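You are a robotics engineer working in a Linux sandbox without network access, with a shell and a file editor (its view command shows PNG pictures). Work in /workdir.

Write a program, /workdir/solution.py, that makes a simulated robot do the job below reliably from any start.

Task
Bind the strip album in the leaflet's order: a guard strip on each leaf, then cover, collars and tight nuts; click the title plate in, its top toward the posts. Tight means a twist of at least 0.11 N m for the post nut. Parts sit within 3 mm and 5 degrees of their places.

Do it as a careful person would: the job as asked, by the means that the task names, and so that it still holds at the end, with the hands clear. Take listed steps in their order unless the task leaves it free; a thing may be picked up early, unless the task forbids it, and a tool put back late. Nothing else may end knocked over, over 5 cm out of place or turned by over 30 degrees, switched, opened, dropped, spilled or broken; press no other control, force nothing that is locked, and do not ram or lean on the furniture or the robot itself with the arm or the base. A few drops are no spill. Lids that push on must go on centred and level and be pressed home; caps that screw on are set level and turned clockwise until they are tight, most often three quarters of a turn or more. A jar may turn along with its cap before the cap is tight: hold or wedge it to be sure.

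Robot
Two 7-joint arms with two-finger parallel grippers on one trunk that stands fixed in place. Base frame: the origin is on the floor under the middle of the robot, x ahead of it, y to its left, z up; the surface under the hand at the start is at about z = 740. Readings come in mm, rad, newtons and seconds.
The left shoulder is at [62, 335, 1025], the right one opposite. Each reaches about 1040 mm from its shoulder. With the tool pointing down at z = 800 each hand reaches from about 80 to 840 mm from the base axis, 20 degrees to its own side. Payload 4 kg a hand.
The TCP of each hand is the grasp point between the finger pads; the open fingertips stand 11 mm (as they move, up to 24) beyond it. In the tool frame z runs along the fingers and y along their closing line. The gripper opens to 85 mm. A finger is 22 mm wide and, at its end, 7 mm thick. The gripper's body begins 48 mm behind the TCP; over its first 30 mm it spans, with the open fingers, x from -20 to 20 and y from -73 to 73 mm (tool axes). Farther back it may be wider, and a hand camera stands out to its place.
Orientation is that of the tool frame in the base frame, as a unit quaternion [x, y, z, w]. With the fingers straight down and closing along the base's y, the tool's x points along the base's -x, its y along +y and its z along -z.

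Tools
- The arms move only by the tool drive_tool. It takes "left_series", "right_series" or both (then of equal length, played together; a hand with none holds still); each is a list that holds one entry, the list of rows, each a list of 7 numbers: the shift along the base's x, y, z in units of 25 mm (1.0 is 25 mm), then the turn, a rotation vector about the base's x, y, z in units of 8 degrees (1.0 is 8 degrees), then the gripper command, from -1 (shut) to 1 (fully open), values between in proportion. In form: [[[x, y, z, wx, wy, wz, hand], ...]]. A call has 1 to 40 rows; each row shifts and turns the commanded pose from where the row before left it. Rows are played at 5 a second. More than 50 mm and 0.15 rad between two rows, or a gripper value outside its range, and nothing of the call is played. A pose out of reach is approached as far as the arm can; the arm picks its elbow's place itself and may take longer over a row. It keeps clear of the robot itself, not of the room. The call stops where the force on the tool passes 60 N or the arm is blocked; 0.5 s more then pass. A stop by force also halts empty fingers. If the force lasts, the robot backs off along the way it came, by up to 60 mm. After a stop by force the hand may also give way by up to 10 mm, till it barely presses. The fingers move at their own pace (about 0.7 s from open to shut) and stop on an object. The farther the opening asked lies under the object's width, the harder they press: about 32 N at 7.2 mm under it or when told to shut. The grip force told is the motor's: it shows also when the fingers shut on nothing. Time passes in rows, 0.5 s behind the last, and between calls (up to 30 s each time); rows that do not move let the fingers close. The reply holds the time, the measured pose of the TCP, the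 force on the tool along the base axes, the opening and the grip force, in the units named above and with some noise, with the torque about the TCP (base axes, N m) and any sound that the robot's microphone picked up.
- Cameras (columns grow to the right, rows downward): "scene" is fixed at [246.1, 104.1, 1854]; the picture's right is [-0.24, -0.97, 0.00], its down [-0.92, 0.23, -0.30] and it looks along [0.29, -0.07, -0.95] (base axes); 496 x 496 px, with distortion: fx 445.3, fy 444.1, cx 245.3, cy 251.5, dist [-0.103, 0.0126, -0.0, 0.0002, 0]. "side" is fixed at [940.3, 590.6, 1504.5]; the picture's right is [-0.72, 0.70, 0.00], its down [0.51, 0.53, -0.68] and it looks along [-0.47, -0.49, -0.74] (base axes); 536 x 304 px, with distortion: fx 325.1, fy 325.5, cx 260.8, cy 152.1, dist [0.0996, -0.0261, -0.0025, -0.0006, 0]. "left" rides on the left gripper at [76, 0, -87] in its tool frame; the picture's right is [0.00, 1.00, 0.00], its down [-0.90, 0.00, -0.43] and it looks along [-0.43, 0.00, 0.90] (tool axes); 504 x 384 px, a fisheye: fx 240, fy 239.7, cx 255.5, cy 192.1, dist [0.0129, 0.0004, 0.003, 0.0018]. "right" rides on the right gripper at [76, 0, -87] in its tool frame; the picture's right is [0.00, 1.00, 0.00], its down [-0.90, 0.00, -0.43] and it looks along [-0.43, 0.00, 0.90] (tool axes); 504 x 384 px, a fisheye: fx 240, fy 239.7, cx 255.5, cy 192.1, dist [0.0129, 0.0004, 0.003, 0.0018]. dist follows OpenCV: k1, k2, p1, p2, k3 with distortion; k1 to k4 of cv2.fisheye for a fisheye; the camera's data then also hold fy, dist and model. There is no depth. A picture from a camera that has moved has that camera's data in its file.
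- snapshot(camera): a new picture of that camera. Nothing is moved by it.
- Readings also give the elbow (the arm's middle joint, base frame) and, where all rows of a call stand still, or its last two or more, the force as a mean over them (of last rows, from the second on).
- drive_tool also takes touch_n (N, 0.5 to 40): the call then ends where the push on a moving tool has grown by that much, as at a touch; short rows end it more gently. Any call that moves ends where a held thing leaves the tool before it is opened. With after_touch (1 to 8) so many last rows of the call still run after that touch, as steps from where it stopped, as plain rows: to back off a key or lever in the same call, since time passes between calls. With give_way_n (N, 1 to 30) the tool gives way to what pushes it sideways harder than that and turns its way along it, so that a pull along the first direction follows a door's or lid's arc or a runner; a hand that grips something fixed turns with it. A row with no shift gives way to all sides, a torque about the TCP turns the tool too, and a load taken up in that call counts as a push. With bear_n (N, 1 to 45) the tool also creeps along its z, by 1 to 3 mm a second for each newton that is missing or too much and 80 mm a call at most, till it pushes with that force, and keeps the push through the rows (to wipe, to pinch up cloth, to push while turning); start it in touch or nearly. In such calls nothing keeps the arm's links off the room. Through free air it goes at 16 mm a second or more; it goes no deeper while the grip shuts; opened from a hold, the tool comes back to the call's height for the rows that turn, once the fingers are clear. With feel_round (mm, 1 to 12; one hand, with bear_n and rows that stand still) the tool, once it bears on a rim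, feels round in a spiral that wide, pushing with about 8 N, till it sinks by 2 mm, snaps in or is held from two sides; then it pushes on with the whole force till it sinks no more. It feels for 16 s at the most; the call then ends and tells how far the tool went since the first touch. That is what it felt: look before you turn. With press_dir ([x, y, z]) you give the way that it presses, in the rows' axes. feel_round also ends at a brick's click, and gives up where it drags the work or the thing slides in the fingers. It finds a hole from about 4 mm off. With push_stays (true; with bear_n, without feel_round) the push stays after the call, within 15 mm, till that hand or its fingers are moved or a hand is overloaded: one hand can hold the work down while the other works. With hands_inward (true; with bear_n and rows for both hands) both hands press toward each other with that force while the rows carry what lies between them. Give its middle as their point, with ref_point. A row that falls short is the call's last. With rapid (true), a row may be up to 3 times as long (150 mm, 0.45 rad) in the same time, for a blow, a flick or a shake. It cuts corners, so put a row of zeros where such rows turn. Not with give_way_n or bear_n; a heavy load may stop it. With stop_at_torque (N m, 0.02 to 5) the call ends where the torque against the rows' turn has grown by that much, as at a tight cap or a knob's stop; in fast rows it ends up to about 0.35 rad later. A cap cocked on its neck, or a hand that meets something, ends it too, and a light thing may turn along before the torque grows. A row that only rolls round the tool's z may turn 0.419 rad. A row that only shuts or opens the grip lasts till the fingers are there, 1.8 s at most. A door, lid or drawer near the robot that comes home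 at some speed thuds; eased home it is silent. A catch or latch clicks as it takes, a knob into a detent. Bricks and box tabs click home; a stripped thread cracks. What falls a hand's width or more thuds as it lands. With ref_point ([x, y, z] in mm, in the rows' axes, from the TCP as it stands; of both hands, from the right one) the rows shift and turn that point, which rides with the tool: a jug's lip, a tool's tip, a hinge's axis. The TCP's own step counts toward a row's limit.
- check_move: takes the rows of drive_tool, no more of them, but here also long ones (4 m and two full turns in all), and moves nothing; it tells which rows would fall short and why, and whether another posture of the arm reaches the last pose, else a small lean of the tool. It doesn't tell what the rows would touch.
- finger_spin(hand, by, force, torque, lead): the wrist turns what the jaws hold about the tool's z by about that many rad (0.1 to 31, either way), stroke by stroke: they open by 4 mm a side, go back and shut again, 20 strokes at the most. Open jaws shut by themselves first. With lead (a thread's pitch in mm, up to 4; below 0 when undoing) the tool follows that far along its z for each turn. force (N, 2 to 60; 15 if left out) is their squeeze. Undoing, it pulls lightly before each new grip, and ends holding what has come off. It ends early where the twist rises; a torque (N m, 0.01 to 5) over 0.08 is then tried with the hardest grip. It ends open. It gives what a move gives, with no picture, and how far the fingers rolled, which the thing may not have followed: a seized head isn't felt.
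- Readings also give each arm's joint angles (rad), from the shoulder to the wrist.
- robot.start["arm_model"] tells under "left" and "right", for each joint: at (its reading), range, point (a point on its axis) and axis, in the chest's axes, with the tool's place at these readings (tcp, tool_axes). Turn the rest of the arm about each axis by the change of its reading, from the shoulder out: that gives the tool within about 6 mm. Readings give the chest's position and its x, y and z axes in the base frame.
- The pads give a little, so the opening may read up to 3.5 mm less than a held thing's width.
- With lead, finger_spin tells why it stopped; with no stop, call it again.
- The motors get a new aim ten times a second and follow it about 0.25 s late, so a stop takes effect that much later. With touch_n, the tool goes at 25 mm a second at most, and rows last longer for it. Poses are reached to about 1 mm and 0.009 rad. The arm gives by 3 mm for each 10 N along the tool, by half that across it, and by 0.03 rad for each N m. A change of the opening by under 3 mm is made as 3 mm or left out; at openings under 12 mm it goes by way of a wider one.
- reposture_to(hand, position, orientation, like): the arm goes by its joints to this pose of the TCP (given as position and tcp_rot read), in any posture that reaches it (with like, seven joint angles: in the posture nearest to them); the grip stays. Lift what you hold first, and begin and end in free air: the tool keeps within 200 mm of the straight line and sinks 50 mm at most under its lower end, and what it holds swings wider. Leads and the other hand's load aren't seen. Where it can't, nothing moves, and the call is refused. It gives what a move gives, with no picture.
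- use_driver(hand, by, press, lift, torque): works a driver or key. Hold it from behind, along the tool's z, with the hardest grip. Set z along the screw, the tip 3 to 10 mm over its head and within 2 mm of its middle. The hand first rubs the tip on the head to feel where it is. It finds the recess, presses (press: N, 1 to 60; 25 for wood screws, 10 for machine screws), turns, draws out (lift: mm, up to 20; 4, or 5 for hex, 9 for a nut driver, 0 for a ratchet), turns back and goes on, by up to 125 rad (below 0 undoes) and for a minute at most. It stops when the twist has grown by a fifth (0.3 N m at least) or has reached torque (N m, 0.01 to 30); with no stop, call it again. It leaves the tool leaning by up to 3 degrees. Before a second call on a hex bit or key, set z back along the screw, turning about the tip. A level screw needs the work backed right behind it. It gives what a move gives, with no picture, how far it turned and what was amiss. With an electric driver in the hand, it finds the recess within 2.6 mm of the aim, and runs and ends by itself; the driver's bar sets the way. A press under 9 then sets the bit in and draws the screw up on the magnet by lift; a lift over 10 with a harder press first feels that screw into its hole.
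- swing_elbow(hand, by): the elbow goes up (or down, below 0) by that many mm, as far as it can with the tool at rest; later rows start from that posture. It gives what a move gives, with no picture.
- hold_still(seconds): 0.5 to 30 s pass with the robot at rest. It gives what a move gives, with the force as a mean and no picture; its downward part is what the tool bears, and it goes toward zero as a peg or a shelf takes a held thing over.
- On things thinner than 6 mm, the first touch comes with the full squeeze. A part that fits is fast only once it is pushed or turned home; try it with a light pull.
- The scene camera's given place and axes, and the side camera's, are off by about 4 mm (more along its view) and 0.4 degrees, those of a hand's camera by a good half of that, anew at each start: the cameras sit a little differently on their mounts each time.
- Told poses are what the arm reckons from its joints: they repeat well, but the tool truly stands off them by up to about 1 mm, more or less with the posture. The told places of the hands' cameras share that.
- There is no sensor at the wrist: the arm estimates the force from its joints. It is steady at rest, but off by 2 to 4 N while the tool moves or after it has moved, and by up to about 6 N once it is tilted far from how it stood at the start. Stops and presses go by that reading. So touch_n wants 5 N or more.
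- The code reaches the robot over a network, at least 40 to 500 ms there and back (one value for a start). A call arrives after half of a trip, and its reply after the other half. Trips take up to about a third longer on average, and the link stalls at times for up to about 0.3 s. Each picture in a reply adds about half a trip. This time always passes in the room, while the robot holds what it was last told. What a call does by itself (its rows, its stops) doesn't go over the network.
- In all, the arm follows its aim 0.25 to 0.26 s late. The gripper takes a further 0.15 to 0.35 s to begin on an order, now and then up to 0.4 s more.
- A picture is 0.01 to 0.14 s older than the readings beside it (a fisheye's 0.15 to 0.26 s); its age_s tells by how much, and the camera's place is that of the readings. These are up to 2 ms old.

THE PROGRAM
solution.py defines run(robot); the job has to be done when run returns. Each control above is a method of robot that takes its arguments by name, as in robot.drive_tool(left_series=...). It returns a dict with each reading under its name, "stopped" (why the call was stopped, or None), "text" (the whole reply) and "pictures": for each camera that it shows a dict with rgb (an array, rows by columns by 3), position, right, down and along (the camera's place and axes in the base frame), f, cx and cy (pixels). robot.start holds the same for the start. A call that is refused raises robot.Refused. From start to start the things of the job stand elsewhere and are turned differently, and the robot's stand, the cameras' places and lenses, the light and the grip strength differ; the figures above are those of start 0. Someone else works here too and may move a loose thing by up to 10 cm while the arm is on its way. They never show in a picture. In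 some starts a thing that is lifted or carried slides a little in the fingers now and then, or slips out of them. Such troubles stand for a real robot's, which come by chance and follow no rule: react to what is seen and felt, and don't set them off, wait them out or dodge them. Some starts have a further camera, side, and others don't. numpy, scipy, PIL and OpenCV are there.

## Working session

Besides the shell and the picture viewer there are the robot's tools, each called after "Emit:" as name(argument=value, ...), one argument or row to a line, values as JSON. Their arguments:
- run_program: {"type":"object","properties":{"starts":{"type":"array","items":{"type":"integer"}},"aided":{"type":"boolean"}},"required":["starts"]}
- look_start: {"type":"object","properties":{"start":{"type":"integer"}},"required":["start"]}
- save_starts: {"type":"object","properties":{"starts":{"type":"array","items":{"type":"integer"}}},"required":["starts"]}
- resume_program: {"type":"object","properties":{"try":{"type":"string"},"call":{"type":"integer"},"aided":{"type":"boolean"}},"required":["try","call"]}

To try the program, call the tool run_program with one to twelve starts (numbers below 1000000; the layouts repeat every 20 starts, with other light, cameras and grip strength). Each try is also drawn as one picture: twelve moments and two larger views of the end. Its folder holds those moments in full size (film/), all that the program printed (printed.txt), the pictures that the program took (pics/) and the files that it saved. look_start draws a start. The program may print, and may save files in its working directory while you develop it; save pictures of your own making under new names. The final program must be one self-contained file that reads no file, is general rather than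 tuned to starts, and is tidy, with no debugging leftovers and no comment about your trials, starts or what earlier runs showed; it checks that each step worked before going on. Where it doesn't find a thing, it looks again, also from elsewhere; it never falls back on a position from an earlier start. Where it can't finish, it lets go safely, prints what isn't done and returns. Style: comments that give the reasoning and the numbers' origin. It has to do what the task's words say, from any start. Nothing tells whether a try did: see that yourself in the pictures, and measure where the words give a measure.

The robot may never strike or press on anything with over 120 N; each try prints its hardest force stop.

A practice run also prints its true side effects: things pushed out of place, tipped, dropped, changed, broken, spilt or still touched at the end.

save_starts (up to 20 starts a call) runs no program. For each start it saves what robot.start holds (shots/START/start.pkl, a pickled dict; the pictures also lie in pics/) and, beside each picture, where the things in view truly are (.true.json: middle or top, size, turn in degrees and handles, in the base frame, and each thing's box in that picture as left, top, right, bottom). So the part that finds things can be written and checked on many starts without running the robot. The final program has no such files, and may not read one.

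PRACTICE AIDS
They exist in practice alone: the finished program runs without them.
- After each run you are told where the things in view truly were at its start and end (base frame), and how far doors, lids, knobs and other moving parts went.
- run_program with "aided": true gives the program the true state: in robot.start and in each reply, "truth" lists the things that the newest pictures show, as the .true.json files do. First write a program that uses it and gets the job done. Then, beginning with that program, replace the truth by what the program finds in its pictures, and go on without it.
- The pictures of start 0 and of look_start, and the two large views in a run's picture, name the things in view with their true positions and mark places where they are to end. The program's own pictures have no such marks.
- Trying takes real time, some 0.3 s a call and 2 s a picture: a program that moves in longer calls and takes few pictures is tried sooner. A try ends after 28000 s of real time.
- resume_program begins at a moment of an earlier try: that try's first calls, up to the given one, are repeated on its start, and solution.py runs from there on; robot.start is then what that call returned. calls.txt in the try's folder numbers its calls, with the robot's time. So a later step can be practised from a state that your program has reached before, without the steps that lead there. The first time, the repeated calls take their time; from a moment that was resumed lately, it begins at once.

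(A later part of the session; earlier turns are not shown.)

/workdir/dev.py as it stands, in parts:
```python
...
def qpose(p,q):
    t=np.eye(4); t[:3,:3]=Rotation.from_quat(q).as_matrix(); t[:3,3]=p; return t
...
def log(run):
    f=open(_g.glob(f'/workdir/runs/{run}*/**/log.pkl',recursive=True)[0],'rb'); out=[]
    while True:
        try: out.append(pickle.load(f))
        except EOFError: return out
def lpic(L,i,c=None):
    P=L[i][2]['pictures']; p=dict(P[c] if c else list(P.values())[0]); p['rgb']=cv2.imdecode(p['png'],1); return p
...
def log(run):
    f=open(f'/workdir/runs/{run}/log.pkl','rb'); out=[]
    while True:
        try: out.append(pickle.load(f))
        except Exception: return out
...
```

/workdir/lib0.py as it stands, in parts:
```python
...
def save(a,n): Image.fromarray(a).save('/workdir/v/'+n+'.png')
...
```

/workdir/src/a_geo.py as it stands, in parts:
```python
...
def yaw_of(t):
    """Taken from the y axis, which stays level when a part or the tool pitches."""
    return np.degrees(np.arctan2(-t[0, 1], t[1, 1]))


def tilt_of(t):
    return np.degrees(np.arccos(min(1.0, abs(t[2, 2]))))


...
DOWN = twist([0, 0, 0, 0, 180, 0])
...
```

Emit:
run_program(
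  starts=[1,2,3,4,5,6,7,8,10,12,15,18],
  aided=true,
)

```text
start 1: the program ran to its end; ended at 810 s after 402 calls; force stops 0; side effects: none; picture: runs/014_start1/film.png
truly, at the start (base frame, mm): album back board middle [490.0, -70.0, 773.0], turned -119.0 degrees; yellow album leaf middle [684.0, -258.0, 753.0], turned -89.0 degrees; guard strip middle [449.0, 303.0, 752.0], turned -90.0 degrees; blue album leaf middle [502.0, 124.0, 753.0], turned -104.0 degrees; guard strip middle [494.0, 303.0, 752.0], turned -90.0 degrees; red album leaf middle [597.0, -261.0, 753.0], turned -89.0 degrees; guard strip middle [539.0, 303.0, 752.0], turned -90.0 degrees; green album leaf middle [671.0, 83.0, 753.0], turned -104.0 degrees; guard strip middle [584.0, 303.0, 752.0], turned -90.0 degrees; orange album leaf middle [510.0, -263.0, 753.0], turned -89.0 degrees; guard strip middle [629.0, 303.0, 752.0], turned -90.0 degrees; purple album leaf middle [586.0, 103.0, 753.0], turned -104.0 degrees; guard strip middle [674.0, 303.0, 752.0], turned -90.0 degrees; album cover middle [498.0, -459.0, 753.0], turned -105.0 degrees; post collar middle [353.0, 279.0, 743.0], turned -127.0 degrees; post collar middle [639.0, -25.0, 743.0], turned -99.0 degrees
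truly, at the end (base frame, mm): album back board middle [487.0, -69.0, 773.0], turned -117.0 degrees; yellow album leaf middle [486.0, -69.0, 751.0], turned -117.0 degrees; guard strip middle [504.0, -78.0, 758.0], turned -118.0 degrees; blue album leaf middle [487.0, -69.0, 757.0], turned -117.0 degrees; guard strip middle [504.0, -79.0, 752.0], turned -117.0 degrees; red album leaf middle [487.0, -69.0, 763.0], turned -117.0 degrees; guard strip middle [505.0, -78.0, 764.0], turned -118.0 degrees; green album leaf middle [486.0, -69.0, 769.0], turned -117.0 degrees; guard strip middle [505.0, -78.0, 770.0], turned -117.0 degrees; orange album leaf middle [487.0, -68.0, 775.0], turned -117.0 degrees; guard strip middle [505.0, -78.0, 776.0], turned -117.0 degrees; purple album leaf middle [487.0, -68.0, 781.0], turned -117.0 degrees; guard strip middle [504.0, -78.0, 782.0], turned -117.0 degrees; album cover middle [487.0, -68.0, 788.0], turned -117.0 degrees; post collar middle [353.0, 279.0, 743.0], turned -127.0 degrees; post collar middle [639.0, -25.0, 743.0], turned -99.0 degrees
Once more: the title plate stays on the rim of its recess.
Once more: the title plate is not in the fingers.
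Once more: the title plate is not in the fingers.
Once more: something is in the way of the title plate.
Once more: something is in the way of the title plate.
Once more: something is in the way of the title plate.
Once more: something is in the way of the title plate.
Once more: something is in the way of the title plate.
Stopped: the title plate would not go on. Not done: title plate, collar, collar, nut, nut.

start 2: the program ran to its end; ended at 1431 s after 709 calls; force stops 0; side effects: none; picture: runs/014_start2/film.png
truly, at the start (base frame, mm): album back board middle [576.0, -25.0, 773.0], turned 178.0 degrees; yellow album leaf middle [593.0, -153.0, 753.0], turned -89.0 degrees; guard strip middle [410.0, 420.0, 752.0], turned -87.0 degrees; blue album leaf middle [483.0, 124.0, 753.0], turned -91.0 degrees; guard strip middle [455.0, 422.0, 752.0], turned -87.0 degrees; red album leaf middle [506.0, -155.0, 753.0], turned -89.0 degrees; guard strip middle [500.0, 425.0, 752.0], turned -87.0 degrees; green album leaf middle [657.0, 122.0, 753.0], turned -91.0 degrees; guard strip middle [545.0, 427.0, 752.0], turned -87.0 degrees; orange album leaf middle [419.0, -156.0, 753.0], turned -89.0 degrees; guard strip middle [590.0, 429.0, 752.0], turned -87.0 degrees; purple album leaf middle [570.0, 123.0, 753.0], turned -91.0 degrees; guard strip middle [634.0, 431.0, 752.0], turned -87.0 degrees; album cover middle [563.0, -373.0, 753.0], turned -78.0 degrees; post collar middle [449.0, 284.0, 743.0], turned 10.0 degrees; post collar middle [470.0, 5.0, 743.0], turned 28.0 degrees
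truly, at the end (base frame, mm): album back board middle [586.0, -25.0, 773.0], turned 164.0 degrees; yellow album leaf middle [586.0, -25.0, 751.0], turned 165.0 degrees; guard strip middle [581.0, -44.0, 776.0], turned 164.0 degrees; blue album leaf middle [586.0, -26.0, 757.0], turned 165.0 degrees; guard strip middle [581.0, -44.0, 764.0], turned 165.0 degrees; red album leaf middle [586.0, -25.0, 763.0], turned 165.0 degrees; guard strip middle [581.0, -44.0, 752.0], turned 165.0 degrees; green album leaf middle [586.0, -25.0, 769.0], turned 165.0 degrees; guard strip middle [581.0, -45.0, 758.0], turned 165.0 degrees; orange album leaf middle [586.0, -25.0, 775.0], turned 164.0 degrees; guard strip middle [581.0, -44.0, 770.0], turned 165.0 degrees; purple album leaf middle [586.0, -25.0, 781.0], turned 165.0 degrees; guard strip middle [581.0, -44.0, 782.0], turned 164.0 degrees; album cover middle [586.0, -25.0, 788.0], turned 164.0 degrees; post collar middle [533.0, -31.0, 794.0], turned -83.0 degrees; post collar middle [628.0, -58.0, 794.0], turned -66.0 degrees
Once more: the album was not where it had been.
Once more: the album was not where it had been.
DONE

start 3: the program ran to its end; ended at 1321 s after 743 calls; force stops 0; side effects: none; picture: runs/014_start3/film.png
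truly, at the start (base frame, mm): album back board middle [475.0, -8.0, 773.0], turned -88.0 degrees; yellow album leaf middle [520.0, -202.0, 753.0], turned -93.0 degrees; guard strip middle [276.0, 359.0, 752.0], turned -96.0 degrees; blue album leaf middle [342.0, 158.0, 753.0], turned -86.0 degrees; guard strip middle [321.0, 355.0, 752.0], turned -96.0 degrees; red album leaf middle [433.0, -198.0, 753.0], turned -93.0 degrees; guard strip middle [366.0, 351.0, 752.0], turned -96.0 degrees; green album leaf middle [516.0, 171.0, 753.0], turned -86.0 degrees; guard strip middle [411.0, 346.0, 752.0], turned -96.0 degrees; orange album leaf middle [346.0, -194.0, 753.0], turned -93.0 degrees; guard strip middle [456.0, 342.0, 752.0], turned -96.0 degrees; purple album leaf middle [429.0, 165.0, 753.0], turned -86.0 degrees; guard strip middle [500.0, 338.0, 752.0], turned -96.0 degrees; album cover middle [613.0, -330.0, 753.0], turned -90.0 degrees; post collar middle [286.0, -179.0, 743.0], turned -173.0 degrees; post collar middle [263.0, -303.0, 743.0], turned -43.0 degrees
truly, at the end (base frame, mm): album back board middle [470.0, -15.0, 773.0], turned -88.0 degrees; yellow album leaf middle [470.0, -15.0, 751.0], turned -87.0 degrees; guard strip middle [490.0, -14.0, 782.0], turned 92.0 degrees; blue album leaf middle [470.0, -15.0, 757.0], turned -88.0 degrees; guard strip middle [490.0, -14.0, 752.0], turned 93.0 degrees; red album leaf middle [470.0, -15.0, 763.0], turned -88.0 degrees; guard strip middle [490.0, -14.0, 770.0], turned 92.0 degrees; green album leaf middle [470.0, -15.0, 769.0], turned -88.0 degrees; guard strip middle [490.0, -14.0, 776.0], turned 92.0 degrees; orange album leaf middle [470.0, -15.0, 775.0], turned -88.0 degrees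; guard strip middle [490.0, -14.0, 764.0], turned 92.0 degrees; purple album leaf middle [470.0, -14.0, 781.0], turned -88.0 degrees; guard strip middle [490.0, -15.0, 758.0], turned 92.0 degrees; album cover middle [470.0, -14.0, 788.0], turned -88.0 degrees; post collar middle [493.0, -64.0, 794.0], turned -179.0 degrees; post collar middle [488.0, 35.0, 794.0], turned -39.0 degrees
Once more: the collar sticks on the posts.
DONE

start 4: the program ran to its end; ended at 1294 s after 570 calls; force stops 4, the hardest at 72 N; side effects: sa cover is still touched; sa nut1 is still touched; picture: runs/014_start4/film.png
truly, at the start (base frame, mm): album back board middle [534.0, 25.0, 773.0], turned -105.0 degrees; yellow album leaf middle [513.0, -155.0, 753.0], turned -98.0 degrees; guard strip middle [370.0, 399.0, 752.0], turned -90.0 degrees; blue album leaf middle [393.0, 205.0, 753.0], turned -87.0 degrees; guard strip middle [415.0, 399.0, 752.0], turned -90.0 degrees; red album leaf middle [427.0, -142.0, 753.0], turned -98.0 degrees; guard strip middle [460.0, 399.0, 752.0], turned -90.0 degrees; green album leaf middle [567.0, 214.0, 753.0], turned -87.0 degrees; guard strip middle [505.0, 399.0, 752.0], turned -90.0 degrees; orange album leaf middle [341.0, -129.0, 753.0], turned -98.0 degrees; guard strip middle [550.0, 399.0, 752.0], turned -90.0 degrees; purple album leaf middle [480.0, 209.0, 753.0], turned -87.0 degrees; guard strip middle [595.0, 400.0, 752.0], turned -90.0 degrees; album cover middle [642.0, -377.0, 753.0], turned -114.0 degrees; post collar middle [624.0, 33.0, 743.0], turned 175.0 degrees; post collar middle [374.0, 47.0, 743.0], turned 146.0 degrees
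truly, at the end (base frame, mm): album back board middle [329.0, -482.0, 899.0], turned -155.0 degrees; yellow album leaf middle [325.0, -482.0, 877.0], turned -155.0 degrees; guard strip middle [338.0, -500.0, 901.0], turned -155.0 degrees; blue album leaf middle [327.0, -482.0, 883.0], turned -155.0 degrees; guard strip middle [336.0, -500.0, 889.0], turned -156.0 degrees; red album leaf middle [327.0, -482.0, 889.0], turned -155.0 degrees; guard strip middle [334.0, -500.0, 877.0], turned -155.0 degrees; green album leaf middle [329.0, -481.0, 895.0], turned -155.0 degrees; guard strip middle [340.0, -499.0, 906.0], turned -155.0 degrees; orange album leaf middle [330.0, -481.0, 901.0], turned -155.0 degrees; guard strip middle [335.0, -500.0, 883.0], turned -155.0 degrees; purple album leaf middle [331.0, -482.0, 907.0], turned -155.0 degrees; guard strip middle [337.0, -500.0, 895.0], turned -155.0 degrees; album cover middle [333.0, -481.0, 913.0], turned -155.0 degrees; post collar middle [297.0, -520.0, 927.0], turned 129.0 degrees; post collar middle [386.0, -479.0, 909.0], turned 119.0 degrees
Once more: the green leaf caught on a post.
Once more: the collar caught on a post.
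Once more: the nut has left its post.
Once more: the right arm fell short.
Once more: the right arm stopped in row 2 (right hand): the force on the tool passed its limit at 69 N (the readings are from after the stop); the commanded pose is now the measured one.
Once more: the right arm fell short.
Once more: the right arm stopped in row 2 (right hand): the force on the tool passed its limit at 69 N (the readings are from after the stop); the commanded pose is now the measured one.
Once more: the right arm fell short.
Once more: the right arm stopped in row 2 (right hand): the force on the tool passed its limit at 72 N (the readings are from after the stop); the commanded pose is now the measured one.
Once more: the right arm fell short.
Stopped: the nut would not go on. Not done: nut.
While clearing away: the right arm stopped in row 2 (right hand): the force on the tool passed its limit at 71 N (the readings are from after the stop); the commanded pose is now the measured one.
While clearing away: the right arm fell short.

start 5: the program ran to its end; ended at 1380 s after 683 calls; force stops 0; side effects: none; picture: runs/014_start5/film.png
truly, at the start (base frame, mm): album back board middle [440.0, 29.0, 773.0], turned -92.0 degrees; yellow album leaf middle [460.0, -138.0, 753.0], turned -85.0 degrees; guard strip middle [404.0, 427.0, 752.0], turned -99.0 degrees; blue album leaf middle [301.0, 219.0, 753.0], turned -94.0 degrees; guard strip middle [448.0, 420.0, 752.0], turned -99.0 degrees; red album leaf middle [374.0, -144.0, 753.0], turned -85.0 degrees; guard strip middle [492.0, 413.0, 752.0], turned -99.0 degrees; green album leaf middle [475.0, 208.0, 753.0], turned -94.0 degrees; guard strip middle [537.0, 405.0, 752.0], turned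 -99.0 degrees; orange album leaf middle [287.0, -151.0, 753.0], turned -85.0 degrees; guard strip middle [581.0, 398.0, 752.0], turned -99.0 degrees; purple album leaf middle [388.0, 214.0, 753.0], turned -94.0 degrees; guard strip middle [626.0, 390.0, 752.0], turned -99.0 degrees; album cover middle [527.0, -376.0, 753.0], turned -104.0 degrees; post collar middle [500.0, 143.0, 743.0], turned 128.0 degrees; post collar middle [379.0, 13.0, 743.0], turned -112.0 degrees
truly, at the end (base frame, mm): album back board middle [440.0, 22.0, 773.0], turned -100.0 degrees; yellow album leaf middle [440.0, 22.0, 751.0], turned -100.0 degrees; guard strip middle [459.0, 18.0, 752.0], turned 80.0 degrees; blue album leaf middle [440.0, 22.0, 757.0], turned -100.0 degrees; guard strip middle [459.0, 19.0, 770.0], turned 80.0 degrees; red album leaf middle [440.0, 22.0, 763.0], turned -100.0 degrees; guard strip middle [460.0, 19.0, 758.0], turned 80.0 degrees; green album leaf middle [440.0, 22.0, 769.0], turned -100.0 degrees; guard strip middle [459.0, 19.0, 776.0], turned 80.0 degrees; orange album leaf middle [440.0, 22.0, 775.0], turned -100.0 degrees; guard strip middle [459.0, 19.0, 764.0], turned 80.0 degrees; purple album leaf middle [440.0, 22.0, 781.0], turned -100.0 degrees; guard strip middle [459.0, 18.0, 782.0], turned 80.0 degrees; album cover middle [440.0, 23.0, 788.0], turned -100.0 degrees; post collar middle [468.0, 68.0, 794.0], turned -143.0 degrees; post collar middle [451.0, -30.0, 794.0], turned -117.0 degrees
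DONE

start 6: the program ran to its end; ended at 1342 s after 710 calls; force stops 0; side effects: none; picture: runs/014_start6/film.png
truly, at the start (base frame, mm): album back board middle [603.0, 26.0, 773.0], turned 77.0 degrees; yellow album leaf middle [645.0, -158.0, 753.0], turned -89.0 degrees; guard strip middle [509.0, 420.0, 752.0], turned -100.0 degrees; blue album leaf middle [501.0, 201.0, 753.0], turned -91.0 degrees; guard strip middle [553.0, 412.0, 752.0], turned -100.0 degrees; red album leaf middle [558.0, -159.0, 753.0], turned -89.0 degrees; guard strip middle [597.0, 404.0, 752.0], turned -100.0 degrees; green album leaf middle [675.0, 198.0, 753.0], turned -91.0 degrees; guard strip middle [642.0, 397.0, 752.0], turned -100.0 degrees; orange album leaf middle [471.0, -161.0, 753.0], turned -89.0 degrees; guard strip middle [686.0, 389.0, 752.0], turned -100.0 degrees; purple album leaf middle [588.0, 200.0, 753.0], turned -91.0 degrees; guard strip middle [730.0, 381.0, 752.0], turned -100.0 degrees; album cover middle [743.0, -349.0, 753.0], turned -117.0 degrees; post collar middle [585.0, -261.0, 743.0], turned -155.0 degrees; post collar middle [435.0, 202.0, 743.0], turned -135.0 degrees
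truly, at the end (base frame, mm): album back board middle [592.0, 31.0, 773.0], turned 76.0 degrees; yellow album leaf middle [592.0, 30.0, 751.0], turned 76.0 degrees; guard strip middle [573.0, 35.0, 752.0], turned -104.0 degrees; blue album leaf middle [592.0, 31.0, 757.0], turned 76.0 degrees; guard strip middle [573.0, 35.0, 758.0], turned -104.0 degrees; red album leaf middle [592.0, 30.0, 763.0], turned 75.0 degrees; guard strip middle [573.0, 35.0, 770.0], turned -105.0 degrees; green album leaf middle [592.0, 30.0, 769.0], turned 75.0 degrees; guard strip middle [573.0, 36.0, 782.0], turned -104.0 degrees; orange album leaf middle [592.0, 30.0, 775.0], turned 76.0 degrees; guard strip middle [573.0, 35.0, 776.0], turned -104.0 degrees; purple album leaf middle [592.0, 31.0, 781.0], turned 76.0 degrees; guard strip middle [573.0, 35.0, 764.0], turned -105.0 degrees; album cover middle [592.0, 31.0, 788.0], turned 76.0 degrees; post collar middle [585.0, 84.0, 794.0], turned -151.0 degrees; title plate middle [601.0, 29.0, 792.0], turned 75.0 degrees
Once more: the cover is not in the fingers.
Once more: the collar caught on a post.
DONE

start 7: the program ran to its end; ended at 701 s after 434 calls; force stops 0; side effects: none; picture: runs/014_start7/film.png
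truly, at the start (base frame, mm): album back board middle [488.0, 12.0, 773.0], turned -86.0 degrees; yellow album leaf middle [571.0, -163.0, 753.0], turned -85.0 degrees; guard strip middle [405.0, 367.0, 752.0], turned -76.0 degrees; blue album leaf middle [336.0, 187.0, 753.0], turned -82.0 degrees; guard strip middle [448.0, 378.0, 752.0], turned -76.0 degrees; red album leaf middle [484.0, -170.0, 753.0], turned -85.0 degrees; guard strip middle [492.0, 388.0, 752.0], turned -76.0 degrees; green album leaf middle [508.0, 211.0, 753.0], turned -82.0 degrees; guard strip middle [536.0, 399.0, 752.0], turned -76.0 degrees; orange album leaf middle [398.0, -178.0, 753.0], turned -85.0 degrees; guard strip middle [579.0, 410.0, 752.0], turned -76.0 degrees; purple album leaf middle [422.0, 199.0, 753.0], turned -82.0 degrees; guard strip middle [623.0, 420.0, 752.0], turned -76.0 degrees; album cover middle [566.0, -357.0, 753.0], turned -62.0 degrees; post collar middle [568.0, 77.0, 743.0], turned -11.0 degrees; post collar middle [398.0, 25.0, 743.0], turned 30.0 degrees
truly, at the end (base frame, mm): album back board middle [488.0, 9.0, 773.0], turned -87.0 degrees; yellow album leaf middle [488.0, 9.0, 751.0], turned -87.0 degrees; guard strip middle [508.0, 11.0, 782.0], turned -87.0 degrees; blue album leaf middle [488.0, 9.0, 757.0], turned -87.0 degrees; guard strip middle [508.0, 11.0, 776.0], turned -86.0 degrees; red album leaf middle [488.0, 9.0, 763.0], turned -87.0 degrees; guard strip middle [508.0, 10.0, 752.0], turned -87.0 degrees; green album leaf middle [488.0, 9.0, 769.0], turned -87.0 degrees; guard strip middle [508.0, 10.0, 758.0], turned -87.0 degrees; orange album leaf middle [488.0, 9.0, 775.0], turned -87.0 degrees; guard strip middle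 [508.0, 11.0, 770.0], turned -86.0 degrees; purple album leaf middle [488.0, 10.0, 781.0], turned -87.0 degrees; guard strip middle [508.0, 10.0, 764.0], turned -87.0 degrees; album cover middle [488.0, 10.0, 788.0], turned -87.0 degrees; post collar middle [568.0, 77.0, 743.0], turned -11.0 degrees; post collar middle [398.0, 25.0, 743.0], turned 30.0 degrees
Once more: the title plate has shifted in the fingers.
Once more: the title plate is not in the fingers.
Once more: the title plate is not in the fingers.
Once more: something is in the way of the title plate.
Once more: something is in the way of the title plate.
Once more: something is in the way of the title plate.
Once more: something is in the way of the title plate.
Once more: something is in the way of the title plate.
Stopped: the title plate would not go on. Not done: title plate, collar, collar, nut, nut.

start 8: the program ran to its end; ended at 1206 s after 529 calls; force stops 4, the hardest at 70 N; side effects: sa cover is still touched; sa nut1 is still touched; picture: runs/014_start8/film.png
truly, at the start (base frame, mm): album back board middle [566.0, 12.0, 773.0], turned -19.0 degrees; yellow album leaf middle [600.0, -134.0, 753.0], turned -79.0 degrees; guard strip middle [421.0, 396.0, 752.0], turned -82.0 degrees; blue album leaf middle [495.0, 199.0, 753.0], turned -93.0 degrees; guard strip middle [466.0, 402.0, 752.0], turned -82.0 degrees; red album leaf middle [514.0, -151.0, 753.0], turned -79.0 degrees; guard strip middle [510.0, 408.0, 752.0], turned -82.0 degrees; green album leaf middle [669.0, 190.0, 753.0], turned -93.0 degrees; guard strip middle [555.0, 414.0, 752.0], turned -82.0 degrees; orange album leaf middle [429.0, -168.0, 753.0], turned -79.0 degrees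; guard strip middle [599.0, 420.0, 752.0], turned -82.0 degrees; purple album leaf middle [582.0, 194.0, 753.0], turned -93.0 degrees; guard strip middle [644.0, 426.0, 752.0], turned -82.0 degrees; album cover middle [772.0, -293.0, 753.0], turned -99.0 degrees; post collar middle [582.0, 100.0, 743.0], turned 121.0 degrees; post collar middle [415.0, 4.0, 743.0], turned -52.0 degrees
truly, at the end (base frame, mm): album back board middle [346.0, 500.0, 902.0], turned -3.0 degrees; yellow album leaf middle [344.0, 500.0, 880.0], turned -3.0 degrees; guard strip middle [345.0, 521.0, 882.0], turned -2.0 degrees; blue album leaf middle [344.0, 501.0, 886.0], turned -2.0 degrees; guard strip middle [345.0, 520.0, 888.0], turned -2.0 degrees; red album leaf middle [345.0, 500.0, 892.0], turned -3.0 degrees; guard strip middle [346.0, 520.0, 894.0], turned -3.0 degrees; green album leaf middle [346.0, 500.0, 898.0], turned -3.0 degrees; guard strip middle [347.0, 519.0, 899.0], turned -3.0 degrees; orange album leaf middle [347.0, 500.0, 904.0], turned -3.0 degrees; guard strip middle [349.0, 519.0, 911.0], turned -2.0 degrees; purple album leaf middle [348.0, 500.0, 909.0], turned -3.0 degrees; guard strip middle [348.0, 519.0, 905.0], turned -3.0 degrees; album cover middle [348.0, 499.0, 916.0], turned -2.0 degrees; post collar middle [399.0, 517.0, 917.0], turned 87.0 degrees; post collar middle [300.0, 521.0, 929.0], turned -104.0 degrees
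Once more: the left arm stopped in row 2 (left hand): the force on the tool passed its limit at 60 N (the readings are from after the stop); the commanded pose is now the measured one.
Once more: the left arm stopped in row 2 (left hand): the force on the tool passed its limit at 61 N (the readings are from after the stop); the commanded pose is now the measured one.
Once more: the left arm fell short.
Once more: the left arm stopped in row 2 (left hand): the force on the tool passed its limit at 69 N (the readings are from after the stop); the commanded pose is now the measured one.
Once more: the left arm stopped in row 2 (left hand): the arm was blocked (hand on something outside); the commanded pose is now the measured one.
Once more: the left arm stopped in row 2 (left hand): the arm was blocked (hand on something outside); the commanded pose is now the measured one.
Once more: the left arm stopped in row 2 (left hand): the arm was blocked (hand on something outside); the commanded pose is now the measured one.
Once more: the left arm fell short.
Stopped: the nut would not go on. Not done: nut.
While clearing away: the left arm stopped in row 2 (left hand): the force on the tool passed its limit at 70 N (the readings are from after the stop); the commanded pose is now the measured one.
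While clearing away: the left arm stopped in row 2 (left hand): the arm was blocked (hand on something outside); the commanded pose is now the measured one.

start 10: the program ran to its end; ended at 982 s after 490 calls; force stops 4, the hardest at 80 N; side effects: sa cover is still touched; sa nut1 is still touched; picture: runs/014_start10/film.png
truly, at the start (base frame, mm): album back board middle [455.0, 30.0, 773.0], turned -90.0 degrees; yellow album leaf middle [506.0, -139.0, 753.0], turned -81.0 degrees; guard strip middle [251.0, 414.0, 752.0], turned -89.0 degrees; blue album leaf middle [290.0, 225.0, 753.0], turned -99.0 degrees; guard strip middle [296.0, 414.0, 752.0], turned -89.0 degrees; red album leaf middle [420.0, -152.0, 753.0], turned -81.0 degrees; guard strip middle [341.0, 415.0, 752.0], turned -89.0 degrees; green album leaf middle [462.0, 197.0, 753.0], turned -99.0 degrees; guard strip middle [386.0, 416.0, 752.0], turned -89.0 degrees; orange album leaf middle [334.0, -165.0, 753.0], turned -81.0 degrees; guard strip middle [431.0, 417.0, 752.0], turned -89.0 degrees; purple album leaf middle [376.0, 211.0, 753.0], turned -99.0 degrees; guard strip middle [476.0, 418.0, 752.0], turned -89.0 degrees; album cover middle [470.0, -349.0, 753.0], turned -107.0 degrees; post collar middle [307.0, -12.0, 743.0], turned -109.0 degrees; post collar middle [263.0, -175.0, 743.0], turned 111.0 degrees
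truly, at the end (base frame, mm): album back board middle [293.0, 468.0, 907.0], turned -81.0 degrees; yellow album leaf middle [294.0, 468.0, 885.0], turned -81.0 degrees; guard strip middle [313.0, 470.0, 916.0], turned -80.0 degrees; blue album leaf middle [294.0, 468.0, 891.0], turned -81.0 degrees; guard strip middle [313.0, 471.0, 905.0], turned -81.0 degrees; red album leaf middle [294.0, 468.0, 897.0], turned -81.0 degrees; guard strip middle [313.0, 471.0, 887.0], turned -81.0 degrees; green album leaf middle [294.0, 468.0, 903.0], turned -81.0 degrees; guard strip middle [313.0, 471.0, 899.0], turned -81.0 degrees; orange album leaf middle [293.0, 468.0, 909.0], turned -81.0 degrees; guard strip middle [313.0, 471.0, 893.0], turned -81.0 degrees; purple album leaf middle [293.0, 468.0, 915.0], turned -81.0 degrees; guard strip middle [313.0, 471.0, 910.0], turned -81.0 degrees; album cover middle [293.0, 468.0, 922.0], turned -81.0 degrees; post collar middle [321.0, 421.0, 928.0], turned -144.0 degrees; post collar middle [305.0, 520.0, 928.0], turned 110.0 degrees
Once more: the nut has left its post.
Once more: the left arm fell short.
Once more: the left arm stopped in row 2 (left hand): the force on the tool passed its limit at 79 N (the readings are from after the stop); the commanded pose is now the measured one.
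Once more: the left arm fell short.
Once more: the left arm stopped in row 2 (left hand): the force on the tool passed its limit at 78 N (the readings are from after the stop); the commanded pose is now the measured one.
Once more: the left arm fell short.
Once more: the left arm stopped in row 2 (left hand): the force on the tool passed its limit at 80 N (the readings are from after the stop); the commanded pose is now the measured one.
Once more: the left arm fell short.
Stopped: the nut would not go on. Not done: nut, nut.
While clearing away: the left arm stopped in row 2 (left hand): the force on the tool passed its limit at 80 N (the readings are from after the stop); the commanded pose is now the measured one.
While clearing away: the left arm fell short.

start 12: the program ran to its end; ended at 1280 s after 510 calls; force stops 0; side effects: none; picture: runs/014_start12/film.png
truly, at the start (base frame, mm): album back board middle [697.0, -25.0, 773.0], turned -72.0 degrees; yellow album leaf middle [690.0, -203.0, 753.0], turned -86.0 degrees; guard strip middle [554.0, 379.0, 752.0], turned -104.0 degrees; blue album leaf middle [543.0, 165.0, 753.0], turned -90.0 degrees; guard strip middle [598.0, 368.0, 752.0], turned -104.0 degrees; red album leaf middle [603.0, -209.0, 753.0], turned -86.0 degrees; guard strip middle [641.0, 357.0, 752.0], turned -104.0 degrees; green album leaf middle [717.0, 165.0, 753.0], turned -90.0 degrees; guard strip middle [685.0, 346.0, 752.0], turned -104.0 degrees; orange album leaf middle [516.0, -214.0, 753.0], turned -86.0 degrees; guard strip middle [729.0, 335.0, 752.0], turned -104.0 degrees; purple album leaf middle [630.0, 165.0, 753.0], turned -90.0 degrees; guard strip middle [772.0, 325.0, 752.0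], turned -104.0 degrees; album cover middle [788.0, -379.0, 753.0], turned -81.0 degrees; post collar middle [783.0, 164.0, 743.0], turned -177.0 degrees; post collar middle [467.0, 61.0, 743.0], turned -139.0 degrees
truly, at the end (base frame, mm): album back board middle [665.0, -17.0, 773.0], turned -73.0 degrees; yellow album leaf middle [666.0, -17.0, 751.0], turned -74.0 degrees; guard strip middle [554.0, 379.0, 752.0], turned -104.0 degrees; blue album leaf middle [665.0, -17.0, 757.0], turned -73.0 degrees; guard strip middle [685.0, -11.0, 758.0], turned 107.0 degrees; red album leaf middle [665.0, -17.0, 763.0], turned -73.0 degrees; guard strip middle [684.0, -12.0, 752.0], turned 107.0 degrees; green album leaf middle [665.0, -18.0, 769.0], turned -73.0 degrees; guard strip middle [684.0, -11.0, 770.0], turned 107.0 degrees; orange album leaf middle [516.0, -214.0, 753.0], turned -86.0 degrees; purple album leaf middle [630.0, 165.0, 753.0], turned -90.0 degrees; guard strip middle [772.0, 325.0, 752.0], turned -104.0 degrees; album cover middle [788.0, -379.0, 753.0], turned -81.0 degrees; post collar middle [783.0, 164.0, 743.0], turned -177.0 degrees; post collar middle [467.0, 61.0, 743.0], turned -139.0 degrees; title plate middle [704.0, -393.0, 754.0], turned -81.0 degrees
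Once more: no yellow leaf is to be seen.
Once more: no orange leaf is to be seen.
Once more: no orange leaf is to be seen.
Once more: no orange leaf is to be seen.
Once more: no orange leaf is to be seen.
Once more: no orange leaf is to be seen.
Once more: no orange leaf is to be seen.
Once more: no orange leaf is to be seen.
Once more: no orange leaf is to be seen.
Stopped: the orange leaf would not go on. Not done: orange leaf, guard strip, purple leaf, guard strip, cover, title plate, collar, collar, nut, nut.

start 15: the program ran to its end; ended at 1673 s after 866 calls; force stops 0; side effects: none; picture: runs/014_start15/film.png
truly, at the start (base frame, mm): album back board middle [622.0, 49.0, 773.0], turned -88.0 degrees; yellow album leaf middle [710.0, -133.0, 753.0], turned -87.0 degrees; guard strip middle [612.0, 412.0, 752.0], turned -95.0 degrees; blue album leaf middle [513.0, 209.0, 753.0], turned -84.0 degrees; guard strip middle [657.0, 408.0, 752.0], turned -95.0 degrees; red album leaf middle [623.0, -138.0, 753.0], turned -87.0 degrees; guard strip middle [701.0, 404.0, 752.0], turned -95.0 degrees; green album leaf middle [686.0, 228.0, 753.0], turned -84.0 degrees; guard strip middle [746.0, 400.0, 752.0], turned -95.0 degrees; orange album leaf middle [536.0, -143.0, 753.0], turned -87.0 degrees; guard strip middle [791.0, 395.0, 752.0], turned -95.0 degrees; purple album leaf middle [599.0, 219.0, 753.0], turned -84.0 degrees; guard strip middle [836.0, 391.0, 752.0], turned -95.0 degrees; album cover middle [581.0, -344.0, 753.0], turned -58.0 degrees; post collar middle [451.0, -254.0, 743.0], turned -130.0 degrees; post collar middle [729.0, -7.0, 743.0], turned -159.0 degrees
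truly, at the end (base frame, mm): album back board middle [630.0, 45.0, 773.0], turned -93.0 degrees; yellow album leaf middle [630.0, 45.0, 751.0], turned -93.0 degrees; guard strip middle [650.0, 44.0, 764.0], turned 87.0 degrees; blue album leaf middle [630.0, 45.0, 757.0], turned -93.0 degrees; guard strip middle [650.0, 44.0, 770.0], turned 87.0 degrees; red album leaf middle [630.0, 45.0, 763.0], turned -93.0 degrees; guard strip middle [650.0, 44.0, 758.0], turned 87.0 degrees; green album leaf middle [630.0, 45.0, 769.0], turned -93.0 degrees; guard strip middle [650.0, 43.0, 752.0], turned 87.0 degrees; orange album leaf middle [630.0, 44.0, 775.0], turned -93.0 degrees; guard strip middle [650.0, 43.0, 782.0], turned 87.0 degrees; purple album leaf middle [630.0, 44.0, 781.0], turned -93.0 degrees; guard strip middle [650.0, 43.0, 776.0], turned 87.0 degrees; album cover middle [630.0, 45.0, 788.0], turned -93.0 degrees; post collar middle [647.0, -6.0, 794.0], turned -144.0 degrees; post collar middle [654.0, 94.0, 794.0], turned -119.0 degrees
Once more: the title plate has shifted in the fingers.
Once more: the title plate is not in the fingers.
Once more: the title plate is not in the fingers.
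Once more: the title plate cannot be gripped squarely.
Once more: the title plate is not in the fingers.
Once more: the title plate is not in the fingers.
Once more: the title plate is not in the fingers.
DONE

start 18: the program ran to its end; ended at 877 s after 422 calls; force stops 0; side effects: none; picture: runs/014_start18/film.png
truly, at the start (base frame, mm): album back board middle [410.0, -41.0, 773.0], turned -170.0 degrees; yellow album leaf middle [597.0, -263.0, 753.0], turned -96.0 degrees; guard strip middle [456.0, 262.0, 752.0], turned -81.0 degrees; blue album leaf middle [370.0, 104.0, 753.0], turned -93.0 degrees; guard strip middle [500.0, 270.0, 752.0], turned -81.0 degrees; red album leaf middle [511.0, -254.0, 753.0], turned -96.0 degrees; guard strip middle [545.0, 277.0, 752.0], turned -81.0 degrees; green album leaf middle [544.0, 94.0, 753.0], turned -93.0 degrees; guard strip middle [589.0, 284.0, 752.0], turned -81.0 degrees; orange album leaf middle [424.0, -245.0, 753.0], turned -96.0 degrees; guard strip middle [633.0, 291.0, 752.0], turned -81.0 degrees; purple album leaf middle [457.0, 99.0, 753.0], turned -93.0 degrees; guard strip middle [678.0, 299.0, 752.0], turned -81.0 degrees; album cover middle [482.0, -425.0, 753.0], turned -65.0 degrees; post collar middle [405.0, -124.0, 743.0], turned 20.0 degrees; post collar middle [298.0, 32.0, 743.0], turned -132.0 degrees
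truly, at the end (base frame, mm): album back board middle [407.0, -42.0, 773.0], turned -170.0 degrees; yellow album leaf middle [407.0, -42.0, 751.0], turned -170.0 degrees; guard strip middle [410.0, -61.0, 758.0], turned -170.0 degrees; blue album leaf middle [406.0, -42.0, 757.0], turned -170.0 degrees; guard strip middle [411.0, -62.0, 752.0], turned -170.0 degrees; red album leaf middle [407.0, -42.0, 763.0], turned -170.0 degrees; guard strip middle [411.0, -61.0, 764.0], turned -170.0 degrees; green album leaf middle [407.0, -42.0, 769.0], turned -170.0 degrees; guard strip middle [589.0, 284.0, 752.0], turned -81.0 degrees; orange album leaf middle [433.0, -248.0, 753.0], turned -96.0 degrees; guard strip middle [410.0, -61.0, 770.0], turned -170.0 degrees; purple album leaf middle [457.0, 99.0, 753.0], turned -93.0 degrees; guard strip middle [678.0, 299.0, 752.0], turned -81.0 degrees; album cover middle [482.0, -425.0, 753.0], turned -65.0 degrees; post collar middle [405.0, -124.0, 743.0], turned 20.0 degrees; post collar middle [298.0, 32.0, 743.0], turned -132.0 degrees
Once more: the album was not where it had been.
Once more: the yellow leaf is not in the fingers.
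Once more: the album was not where it had been.
Once more: the yellow leaf is not in the fingers.
Once more: the red leaf is not in the fingers.
Once more: the album was not where it had been.
Once more: the orange leaf is not in the fingers.
Once more: the album was not where it had been.
Once more: the orange leaf is not in the fingers.
Once more: the orange leaf is not in the fingers.
Once more: the album was not where it had been.
Once more: the album was not where it had been.
Once more: the album was not where it had been.
Stopped: the orange leaf would not go on. Not done: orange leaf, guard strip, purple leaf, guard strip, cover, title plate, collar, collar, nut, nut.
```

```bash
cd /workdir; cat > lg.py <<'E'
import sys
from dev import *
L=log(sys.argv[1]); a,b=int(sys.argv[2]),int(sys.argv[3])
for i in range(a,min(b+1,len(L))):
    n,k,r=L[i]
    if n=='snapshot': print(i,'snap',k['camera']); continue
    h=k.get('hand') or ('left' if 'left_series' in k else 'right')
    rows=k.get(h+'_series',[[]])[0]
    T=qpose(r[h+'_position'],r[h+'_tcp_rot'])@DOWN
    print(i,h[0],n[:6],len(rows),(np.round(np.sum(rows,0)[:6]*[25,25,25,8,8,8],1)+0).tolist() if rows else '','g%.0f'%((rows[-1][6]+1)*42.5) if rows else '','[%.1f %.1f %.1f y%.1f t%.1f]'%(*T[:3,3],yaw_of(T),tilt_of(T)),r[h+'_force'],r[h+'_ft_torque'][2],'gap',r[h+'_finger_gap'],r[h+'_gripper_force'],(r.get('stopped') or '')[:150],r.get('heard') or '',r.get('fingers rolled',''),r.get('strokes',''))
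E
grep -h "spin" runs/014_start*/dev.txt | cut -c1-220; for s in 4 8 10; do echo; grep -B6 -m1 "TROUBLE the \(nut has left\|left arm st\)" runs/014_start$s/dev.txt | cut -c1-200; done
```

```text
445 883s   spin 16.005 6  [-1.4 -0.5 24.1 0.8 1.0 179.8]
452 929s   spin 7.348 4 the twist at the wrist rose to the torque asked for [-0.8 1.2 25.2 0.4 -0.8 137.1]
613 1241s   spin 13.544 6 the twist at the wrist rose to the torque asked for [0.5 -0.4 22.7 -0.1 -0.5 -118.9]
675 1450s   spin 9.233 5 the twist at the wrist rose to the torque asked for [-1.4 1.7 21.7 -0.8 0.1 -85.9]
470 1002s   spin 13.736 6 the twist at the wrist rose to the torque asked for [1.8 -0.9 21.6 0.2 -0.4 -42.7]
511 1180s   spin 16.005 6  [0.5 -0.4 21.1 0.0 -0.1 -88.9]
518 1211s   spin 2.496 3 the twist at the wrist rose to the torque asked for [-0.1 -0.4 25.8 0.2 0.1 16.8]
497 959s   spin 4.328 3 the twist at the wrist rose to the torque asked for [0.1 0.8 21.4 -0.6 -0.6 -113.4]
551 1119s   spin 0.192 2 the twist at the wrist rose to the torque asked for [-0.7 0.0 22.2 0.1 -0.1 63.4]
485 1025s   spin 4.747 3 the twist at the wrist rose to the torque asked for [-2.4 -0.2 21.8 0.1 -0.5 -179.2]
525 1202s   spin 16.005 6  [-0.3 0.9 22.4 0.4 -0.7 -106.2]
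532 1234s   spin 2.566 3 the twist at the wrist rose to the torque asked for [-0.3 -0.2 25.4 0.0 -0.3 -18.3]
446 964s   spin 13.718 6 the twist at the wrist rose to the torque asked for [1.1 -0.7 22.5 0.3 -0.1 -106.1]
486 1132s   spin 16.005 6  [-0.1 0.0 23.0 -0.8 0.2 -175.3]
492 1161s   spin 2.147 3 the twist at the wrist rose to the torque asked for [-0.1 -0.3 26.1 -0.1 -0.3 -59.4]
473 959s   spin 4.328 3 the twist at the wrist rose to the torque asked for [1.0 -0.4 21.1 0.1 -0.2 1.7]
519 1132s   spin 9.233 5 the twist at the wrist rose to the torque asked for [-1.5 0.2 21.3 0.5 -0.5 101.0]
483 1114s   spin 13.718 6 the twist at the wrist rose to the torque asked for [0.8 -0.0 22.8 -0.9 0.2 166.7]

529 1214s   astray right [-1.  -1.2 -0.8 -0.   0.2 -0.1]
531 1217s   feel right [0.5 0.0 -0.0 -0.0 0.1 0.4] False
532 1234s   spin 2.566 3 the twist at the wrist rose to the torque asked for [-0.3 -0.2 25.4 0.0 -0.3 -18.3]
535 1240s   measure cover [557.6 27.9 784.0 y-118.4 t5.5] 0.54 184
537 1242s   measure cover [560.5 26.3 784.6 y58.2 t2.3] 0.62 197
539 1245s   measure cover [565.8 20.4 783.3 y62.7 t9.4] 0.53 164
539 1245s TROUBLE the nut has left its post

506 1162s   feel left [0.0 -0.2 -0.5 0.3 -0.0 -0.1] False
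507 1164s   grip left nut 20.5 [-0.0 0.0 -25.3 0.0 0.0 0.0]
509 1168s   load [0.1 -0.1 0.0 -0.0 -0.0 0.0] 0.76 20.5
509 1168s   measure cover [563.5 -42.4 782.3 y-35.6 t5.7] 0.27 146
509 1168s set down nut [519.3 -72.9 765.3 y-126.5 t0.0]
510 1172s   astray left [ 2.1  1.5 20.8  1.6 -0.4  0.3]
511 1173s TROUBLE the left arm stopped in row 2 (left hand): the force on the tool passed its limit at 60 N (the readings are from after the stop); the commanded pose is now the measured one

449 894s   astray left [-1.5 -0.2  0.2 -0.1  0.2  0.1]
451 896s   feel left [0.6 -0.3 -0.1 0.4 0.0 0.1] False
452 929s   spin 7.348 4 the twist at the wrist rose to the torque asked for [-0.8 1.2 25.2 0.4 -0.8 137.1]
455 936s   measure cover [450.9 43.2 785.0 y-106.8 t2.4] 0.17 166
457 938s   measure cover [455.8 29.6 789.9 y-91.9 t7.6] 0.12 222
459 940s   measure cover [449.4 45.9 783.6 y75.1 t3.2] 0.4 154
459 940s TROUBLE the nut has left its post
```

```bash
cd /workdir && python lg.py 014_start4 524 536; echo; python lg.py 014_start8 481 490; echo; python lg.py 014_start10 444 456
```

```text
524 r drive_ 13 [0.0, 0.0, 0.0, 0.0, 0.0, 276.0] g30 [549.5 -26.3 825.8 y-9.4 t0.2] [0.0, 1.6, 0.7] 0.05 gap 30.0 0.0    
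525 r finger 0   [550.3 -26.7 824.5 y153.4 t0.7] [-0.9, -0.9, -0.2] 0.07 gap 31.7 0.0   16.005 6
526 r drive_ 2 [0.0, 0.0, 25.5, 0.0, 0.0, 0.0] g30 [549.7 -27.1 850.6 y153.5 t0.7] [0.9, 0.9, -1.2] 0.0 gap 31.7 0.1    
527 r drive_ 8 [-0.7, 0.1, -0.2, 0.7, -0.3, 16.1] g85 [549.3 -26.9 849.3 y169.7 t0.2] [-1.1, 0.6, -0.4] 0.02 gap 85.2 0.0    
528 snap right
529 r drive_ 28 [0.9, 0.9, -10.1, 0.0, 0.1, 180.7] g30 [549.0 -27.0 838.8 y-9.8 t0.2] [0.0, 0.3, 1.1] -0.07 gap 30.0 0.1    
530 r drive_ 2 [1.2, 1.0, 0.8, 0.0, -0.2, 0.1] g30 [549.9 -26.0 839.8 y-9.3 t0.2] [-0.3, -0.1, 0.6] -0.02 gap 30.0 0.1    
531 r drive_ 5 [0.1, 0.0, -15.1, 0.0, 0.0, -0.1] g30 [550.7 -26.0 824.6 y-9.3 t0.1] [-0.5, -1.6, -0.3] 0.06 gap 30.0 0.0    
532 r finger 0   [550.1 -25.6 824.2 y-119.5 t0.3] [-1.4, -0.9, -1.3] -0.13 gap 31.7 0.1 the twist at the wrist rose to the torque asked for  2.566 3
533 r drive_ 2 [0.0, 0.0, 25.8, 0.0, 0.0, 0.0] g30 [550.7 -25.9 849.8 y-119.5 t0.3] [-0.2, -0.1, 0.8] -0.04 gap 31.7 0.0    
534 r drive_ 14 [-0.1, -0.3, 0.1, 0.2, -0.2, -71.7] g85 [550.8 -25.7 850.3 y169.1 t0.1] [-0.1, 0.2, -0.1] -0.02 gap 85.2 0.1    
535 snap right
536 r drive_ 7 [-49.3, 9.6, -0.1, 0.0, 0.0, -0.1] g85 [501.1 -15.9 849.6 y169.1 t0.1] [0.0, -2.0, -0.2] 0.0 gap 85.2 0.1    

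481 r drive_ 2 [0.0, 0.0, 0.0, 0.0, 0.0, 0.0] g30 [527.1 44.7 826.2 y81.0 t0.2] [0.1, 0.2, 0.3] 0.12 gap 30.1 0.1    
482 r drive_ 13 [0.0, 0.0, 0.0, 0.0, 0.0, 276.0] g30 [527.5 44.1 826.9 y-2.7 t0.3] [0.3, 1.0, 0.6] 0.04 gap 30.1 0.0    
483 r finger 0   [528.1 44.4 825.6 y147.8 t0.6] [-0.3, 0.9, 1.5] 0.19 gap 31.6 0.0 the twist at the wrist rose to the torque asked for  13.718 6
484 r drive_ 2 [0.0, 0.0, 24.4, 0.0, 0.0, 0.0] g30 [527.7 44.2 850.3 y147.8 t0.6] [-1.0, 1.1, -0.8] 0.09 gap 31.6 0.1    
485 r drive_ 15 [-0.6, 0.4, -0.1, 0.5, 0.2, -76.7] g85 [526.9 44.4 849.8 y71.0 t0.1] [-0.8, 0.1, -2.0] 0.17 gap 84.9 0.0    
486 snap right
487 r drive_ 26 [-29.2, -39.9, 0.1, 0.0, 0.0, 162.4] g85 [497.0 4.6 850.0 y-126.6 t0.3] [-1.8, 0.8, -1.6] 0.15 gap 84.9 0.0    
488 snap right
489 r drive_ 7 [39.9, -72.4, 0.0, 0.0, 0.1, 6.6] g34 [537.2 -68.0 849.9 y-120.1 t0.3] [-1.1, 1.8, -0.5] 0.13 gap 34.1 0.1    
490 snap right

444 l drive_ 13 [0.0, 0.0, 0.0, 0.0, 0.0, 276.0] g30 [476.8 76.5 826.1 y-73.6 t0.2] [1.2, -0.4, -0.2] 0.09 gap 30.0 0.1    
445 l finger 0   [475.9 78.1 825.3 y89.2 t0.8] [0.9, -1.8, -0.2] -0.03 gap 31.6 0.1   16.005 6
446 l drive_ 2 [0.0, 0.0, 24.7, 0.0, 0.0, 0.0] g30 [476.1 78.3 850.1 y89.2 t0.8] [0.9, -0.9, 2.0] -0.11 gap 31.6 0.0    
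447 l drive_ 17 [0.4, -1.5, 0.0, 0.1, -0.7, 90.2] g85 [475.7 77.0 849.8 y179.2 t0.5] [1.6, -1.1, -1.0] -0.01 gap 85.0 0.0    
448 snap left
449 l drive_ 19 [-0.3, 0.8, -10.2, 0.1, 0.1, 106.8] g30 [475.2 79.0 839.9 y-73.7 t0.2] [-1.0, -0.5, -0.4] 0.14 gap 30.4 0.0    
450 l drive_ 2 [0.7, -1.4, -0.2, -0.1, -0.2, -0.1] g30 [477.2 77.2 839.1 y-73.7 t0.2] [-0.8, 1.1, -0.6] 0.08 gap 30.4 0.0    
451 l drive_ 5 [-0.5, 0.1, -14.8, 0.0, -0.1, 0.0] g30 [475.7 76.9 824.6 y-73.7 t0.4] [-0.1, -0.4, 0.5] 0.12 gap 30.4 0.0    
452 l finger 0   [477.1 78.3 824.1 y44.3 t0.7] [0.6, -1.1, 0.6] 0.01 gap 31.6 0.1 the twist at the wrist rose to the torque asked for  7.348 4
453 l drive_ 2 [0.0, 0.0, 25.9, 0.0, 0.0, 0.0] g30 [477.8 78.2 849.9 y44.3 t0.7] [0.9, -0.2, -0.7] -0.07 gap 31.6 0.1    
454 l drive_ 22 [-1.5, -0.7, 0.0, -0.5, 0.2, 132.9] g85 [475.5 77.8 849.7 y177.0 t0.2] [0.6, -0.6, 1.3] 0.06 gap 85.0 0.1    
455 snap left
456 l drive_ 7 [-49.8, 2.4, 0.1, 0.0, 0.0, 0.1] g85 [425.9 80.7 850.0 y177.5 t0.4] [2.4, 0.3, -1.0] 0.03 gap 85.0 0.1    
```

```bash
cd /workdir && cat > sh.py <<'E'
import sys
from dev import *
ims=[]
for a in sys.argv[2:]:
    run,idx=a.split(':'); L=log(run)
    for i in idx.split(','):
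        im=lpic(L,int(i))['rgb'].copy(); im=cv2.resize(im,(504,384)) if im.shape[:2]!=(384,504) else im
        cv2.putText(im,run[4:]+':'+i,(4,14),0,0.5,(255,255,0),1); ims.append(im)
n=int(sys.argv[1])
while len(ims)%n: ims.append(ims[0]*0)
from PIL import Image
Image.fromarray(np.vstack([np.hstack(ims[i:i+n]) for i in range(0,len(ims),n)])).save('v/s.png')
E
python sh.py 3 014_start4:528,535,537 014_start10:448,455,457; grep -A12 "spin" runs/014_start8/dev.txt | cut -c1-160
```

```text
483 1114s   spin 13.718 6 the twist at the wrist rose to the torque asked for [0.8 -0.0 22.8 -0.9 0.2 166.7]
486 1119s   measure cover [557.0 -0.8 783.8 y-35.8 t4.5] 0.78 204
486 1119s   track [-7.8 -12.6 -0.2 0.0 0.0 -17.3] posts [0.1 -1.4 -0.1 0.0 0.0 -0.4] 0.96 67
486 1119s   rise nut [-0.0 0.0 -0.7 0.0 0.0 -0.0] 0.5
488 1126s   measure cover [556.5 -0.8 784.8 y-36.0 t0.6] 0.97 163
488 1126s   track [0.4 0.1 0.1 0.0 0.0 0.4] posts [-0.2 -0.3 -0.0 0.0 0.0 -0.3] 0.92 64
488 1126s   rise nut [0.1 0.1 1.0 0.0 0.0 -0.0] 0.9
488 1126s == nut 0
488 1126s   plan right [555.0 -37.5 765.8 y-120.0 t0.0] 59.8
490 1131s   measure nut [567.2 -19.2 791.0 y-0.0 t0.0] 0.42 40
496 1141s around nut [(0.72, '[567.7 -19.1 791.0 y-36.3 t0.0]'), (0.72, '[534.0 2.6 791.0 y-36.3 t0.0]'), (0.57, '[495.0 75.0 740.0 y-0.0 t0.0]'), (0.54, '[520.
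496 1141s   plan left [567.7 -19.1 816.8 y143.7 t0.0] 0.1
498 1151s   astray left [ 0.6  1.6 -0.5  0.3 -0.  -0.1]
```

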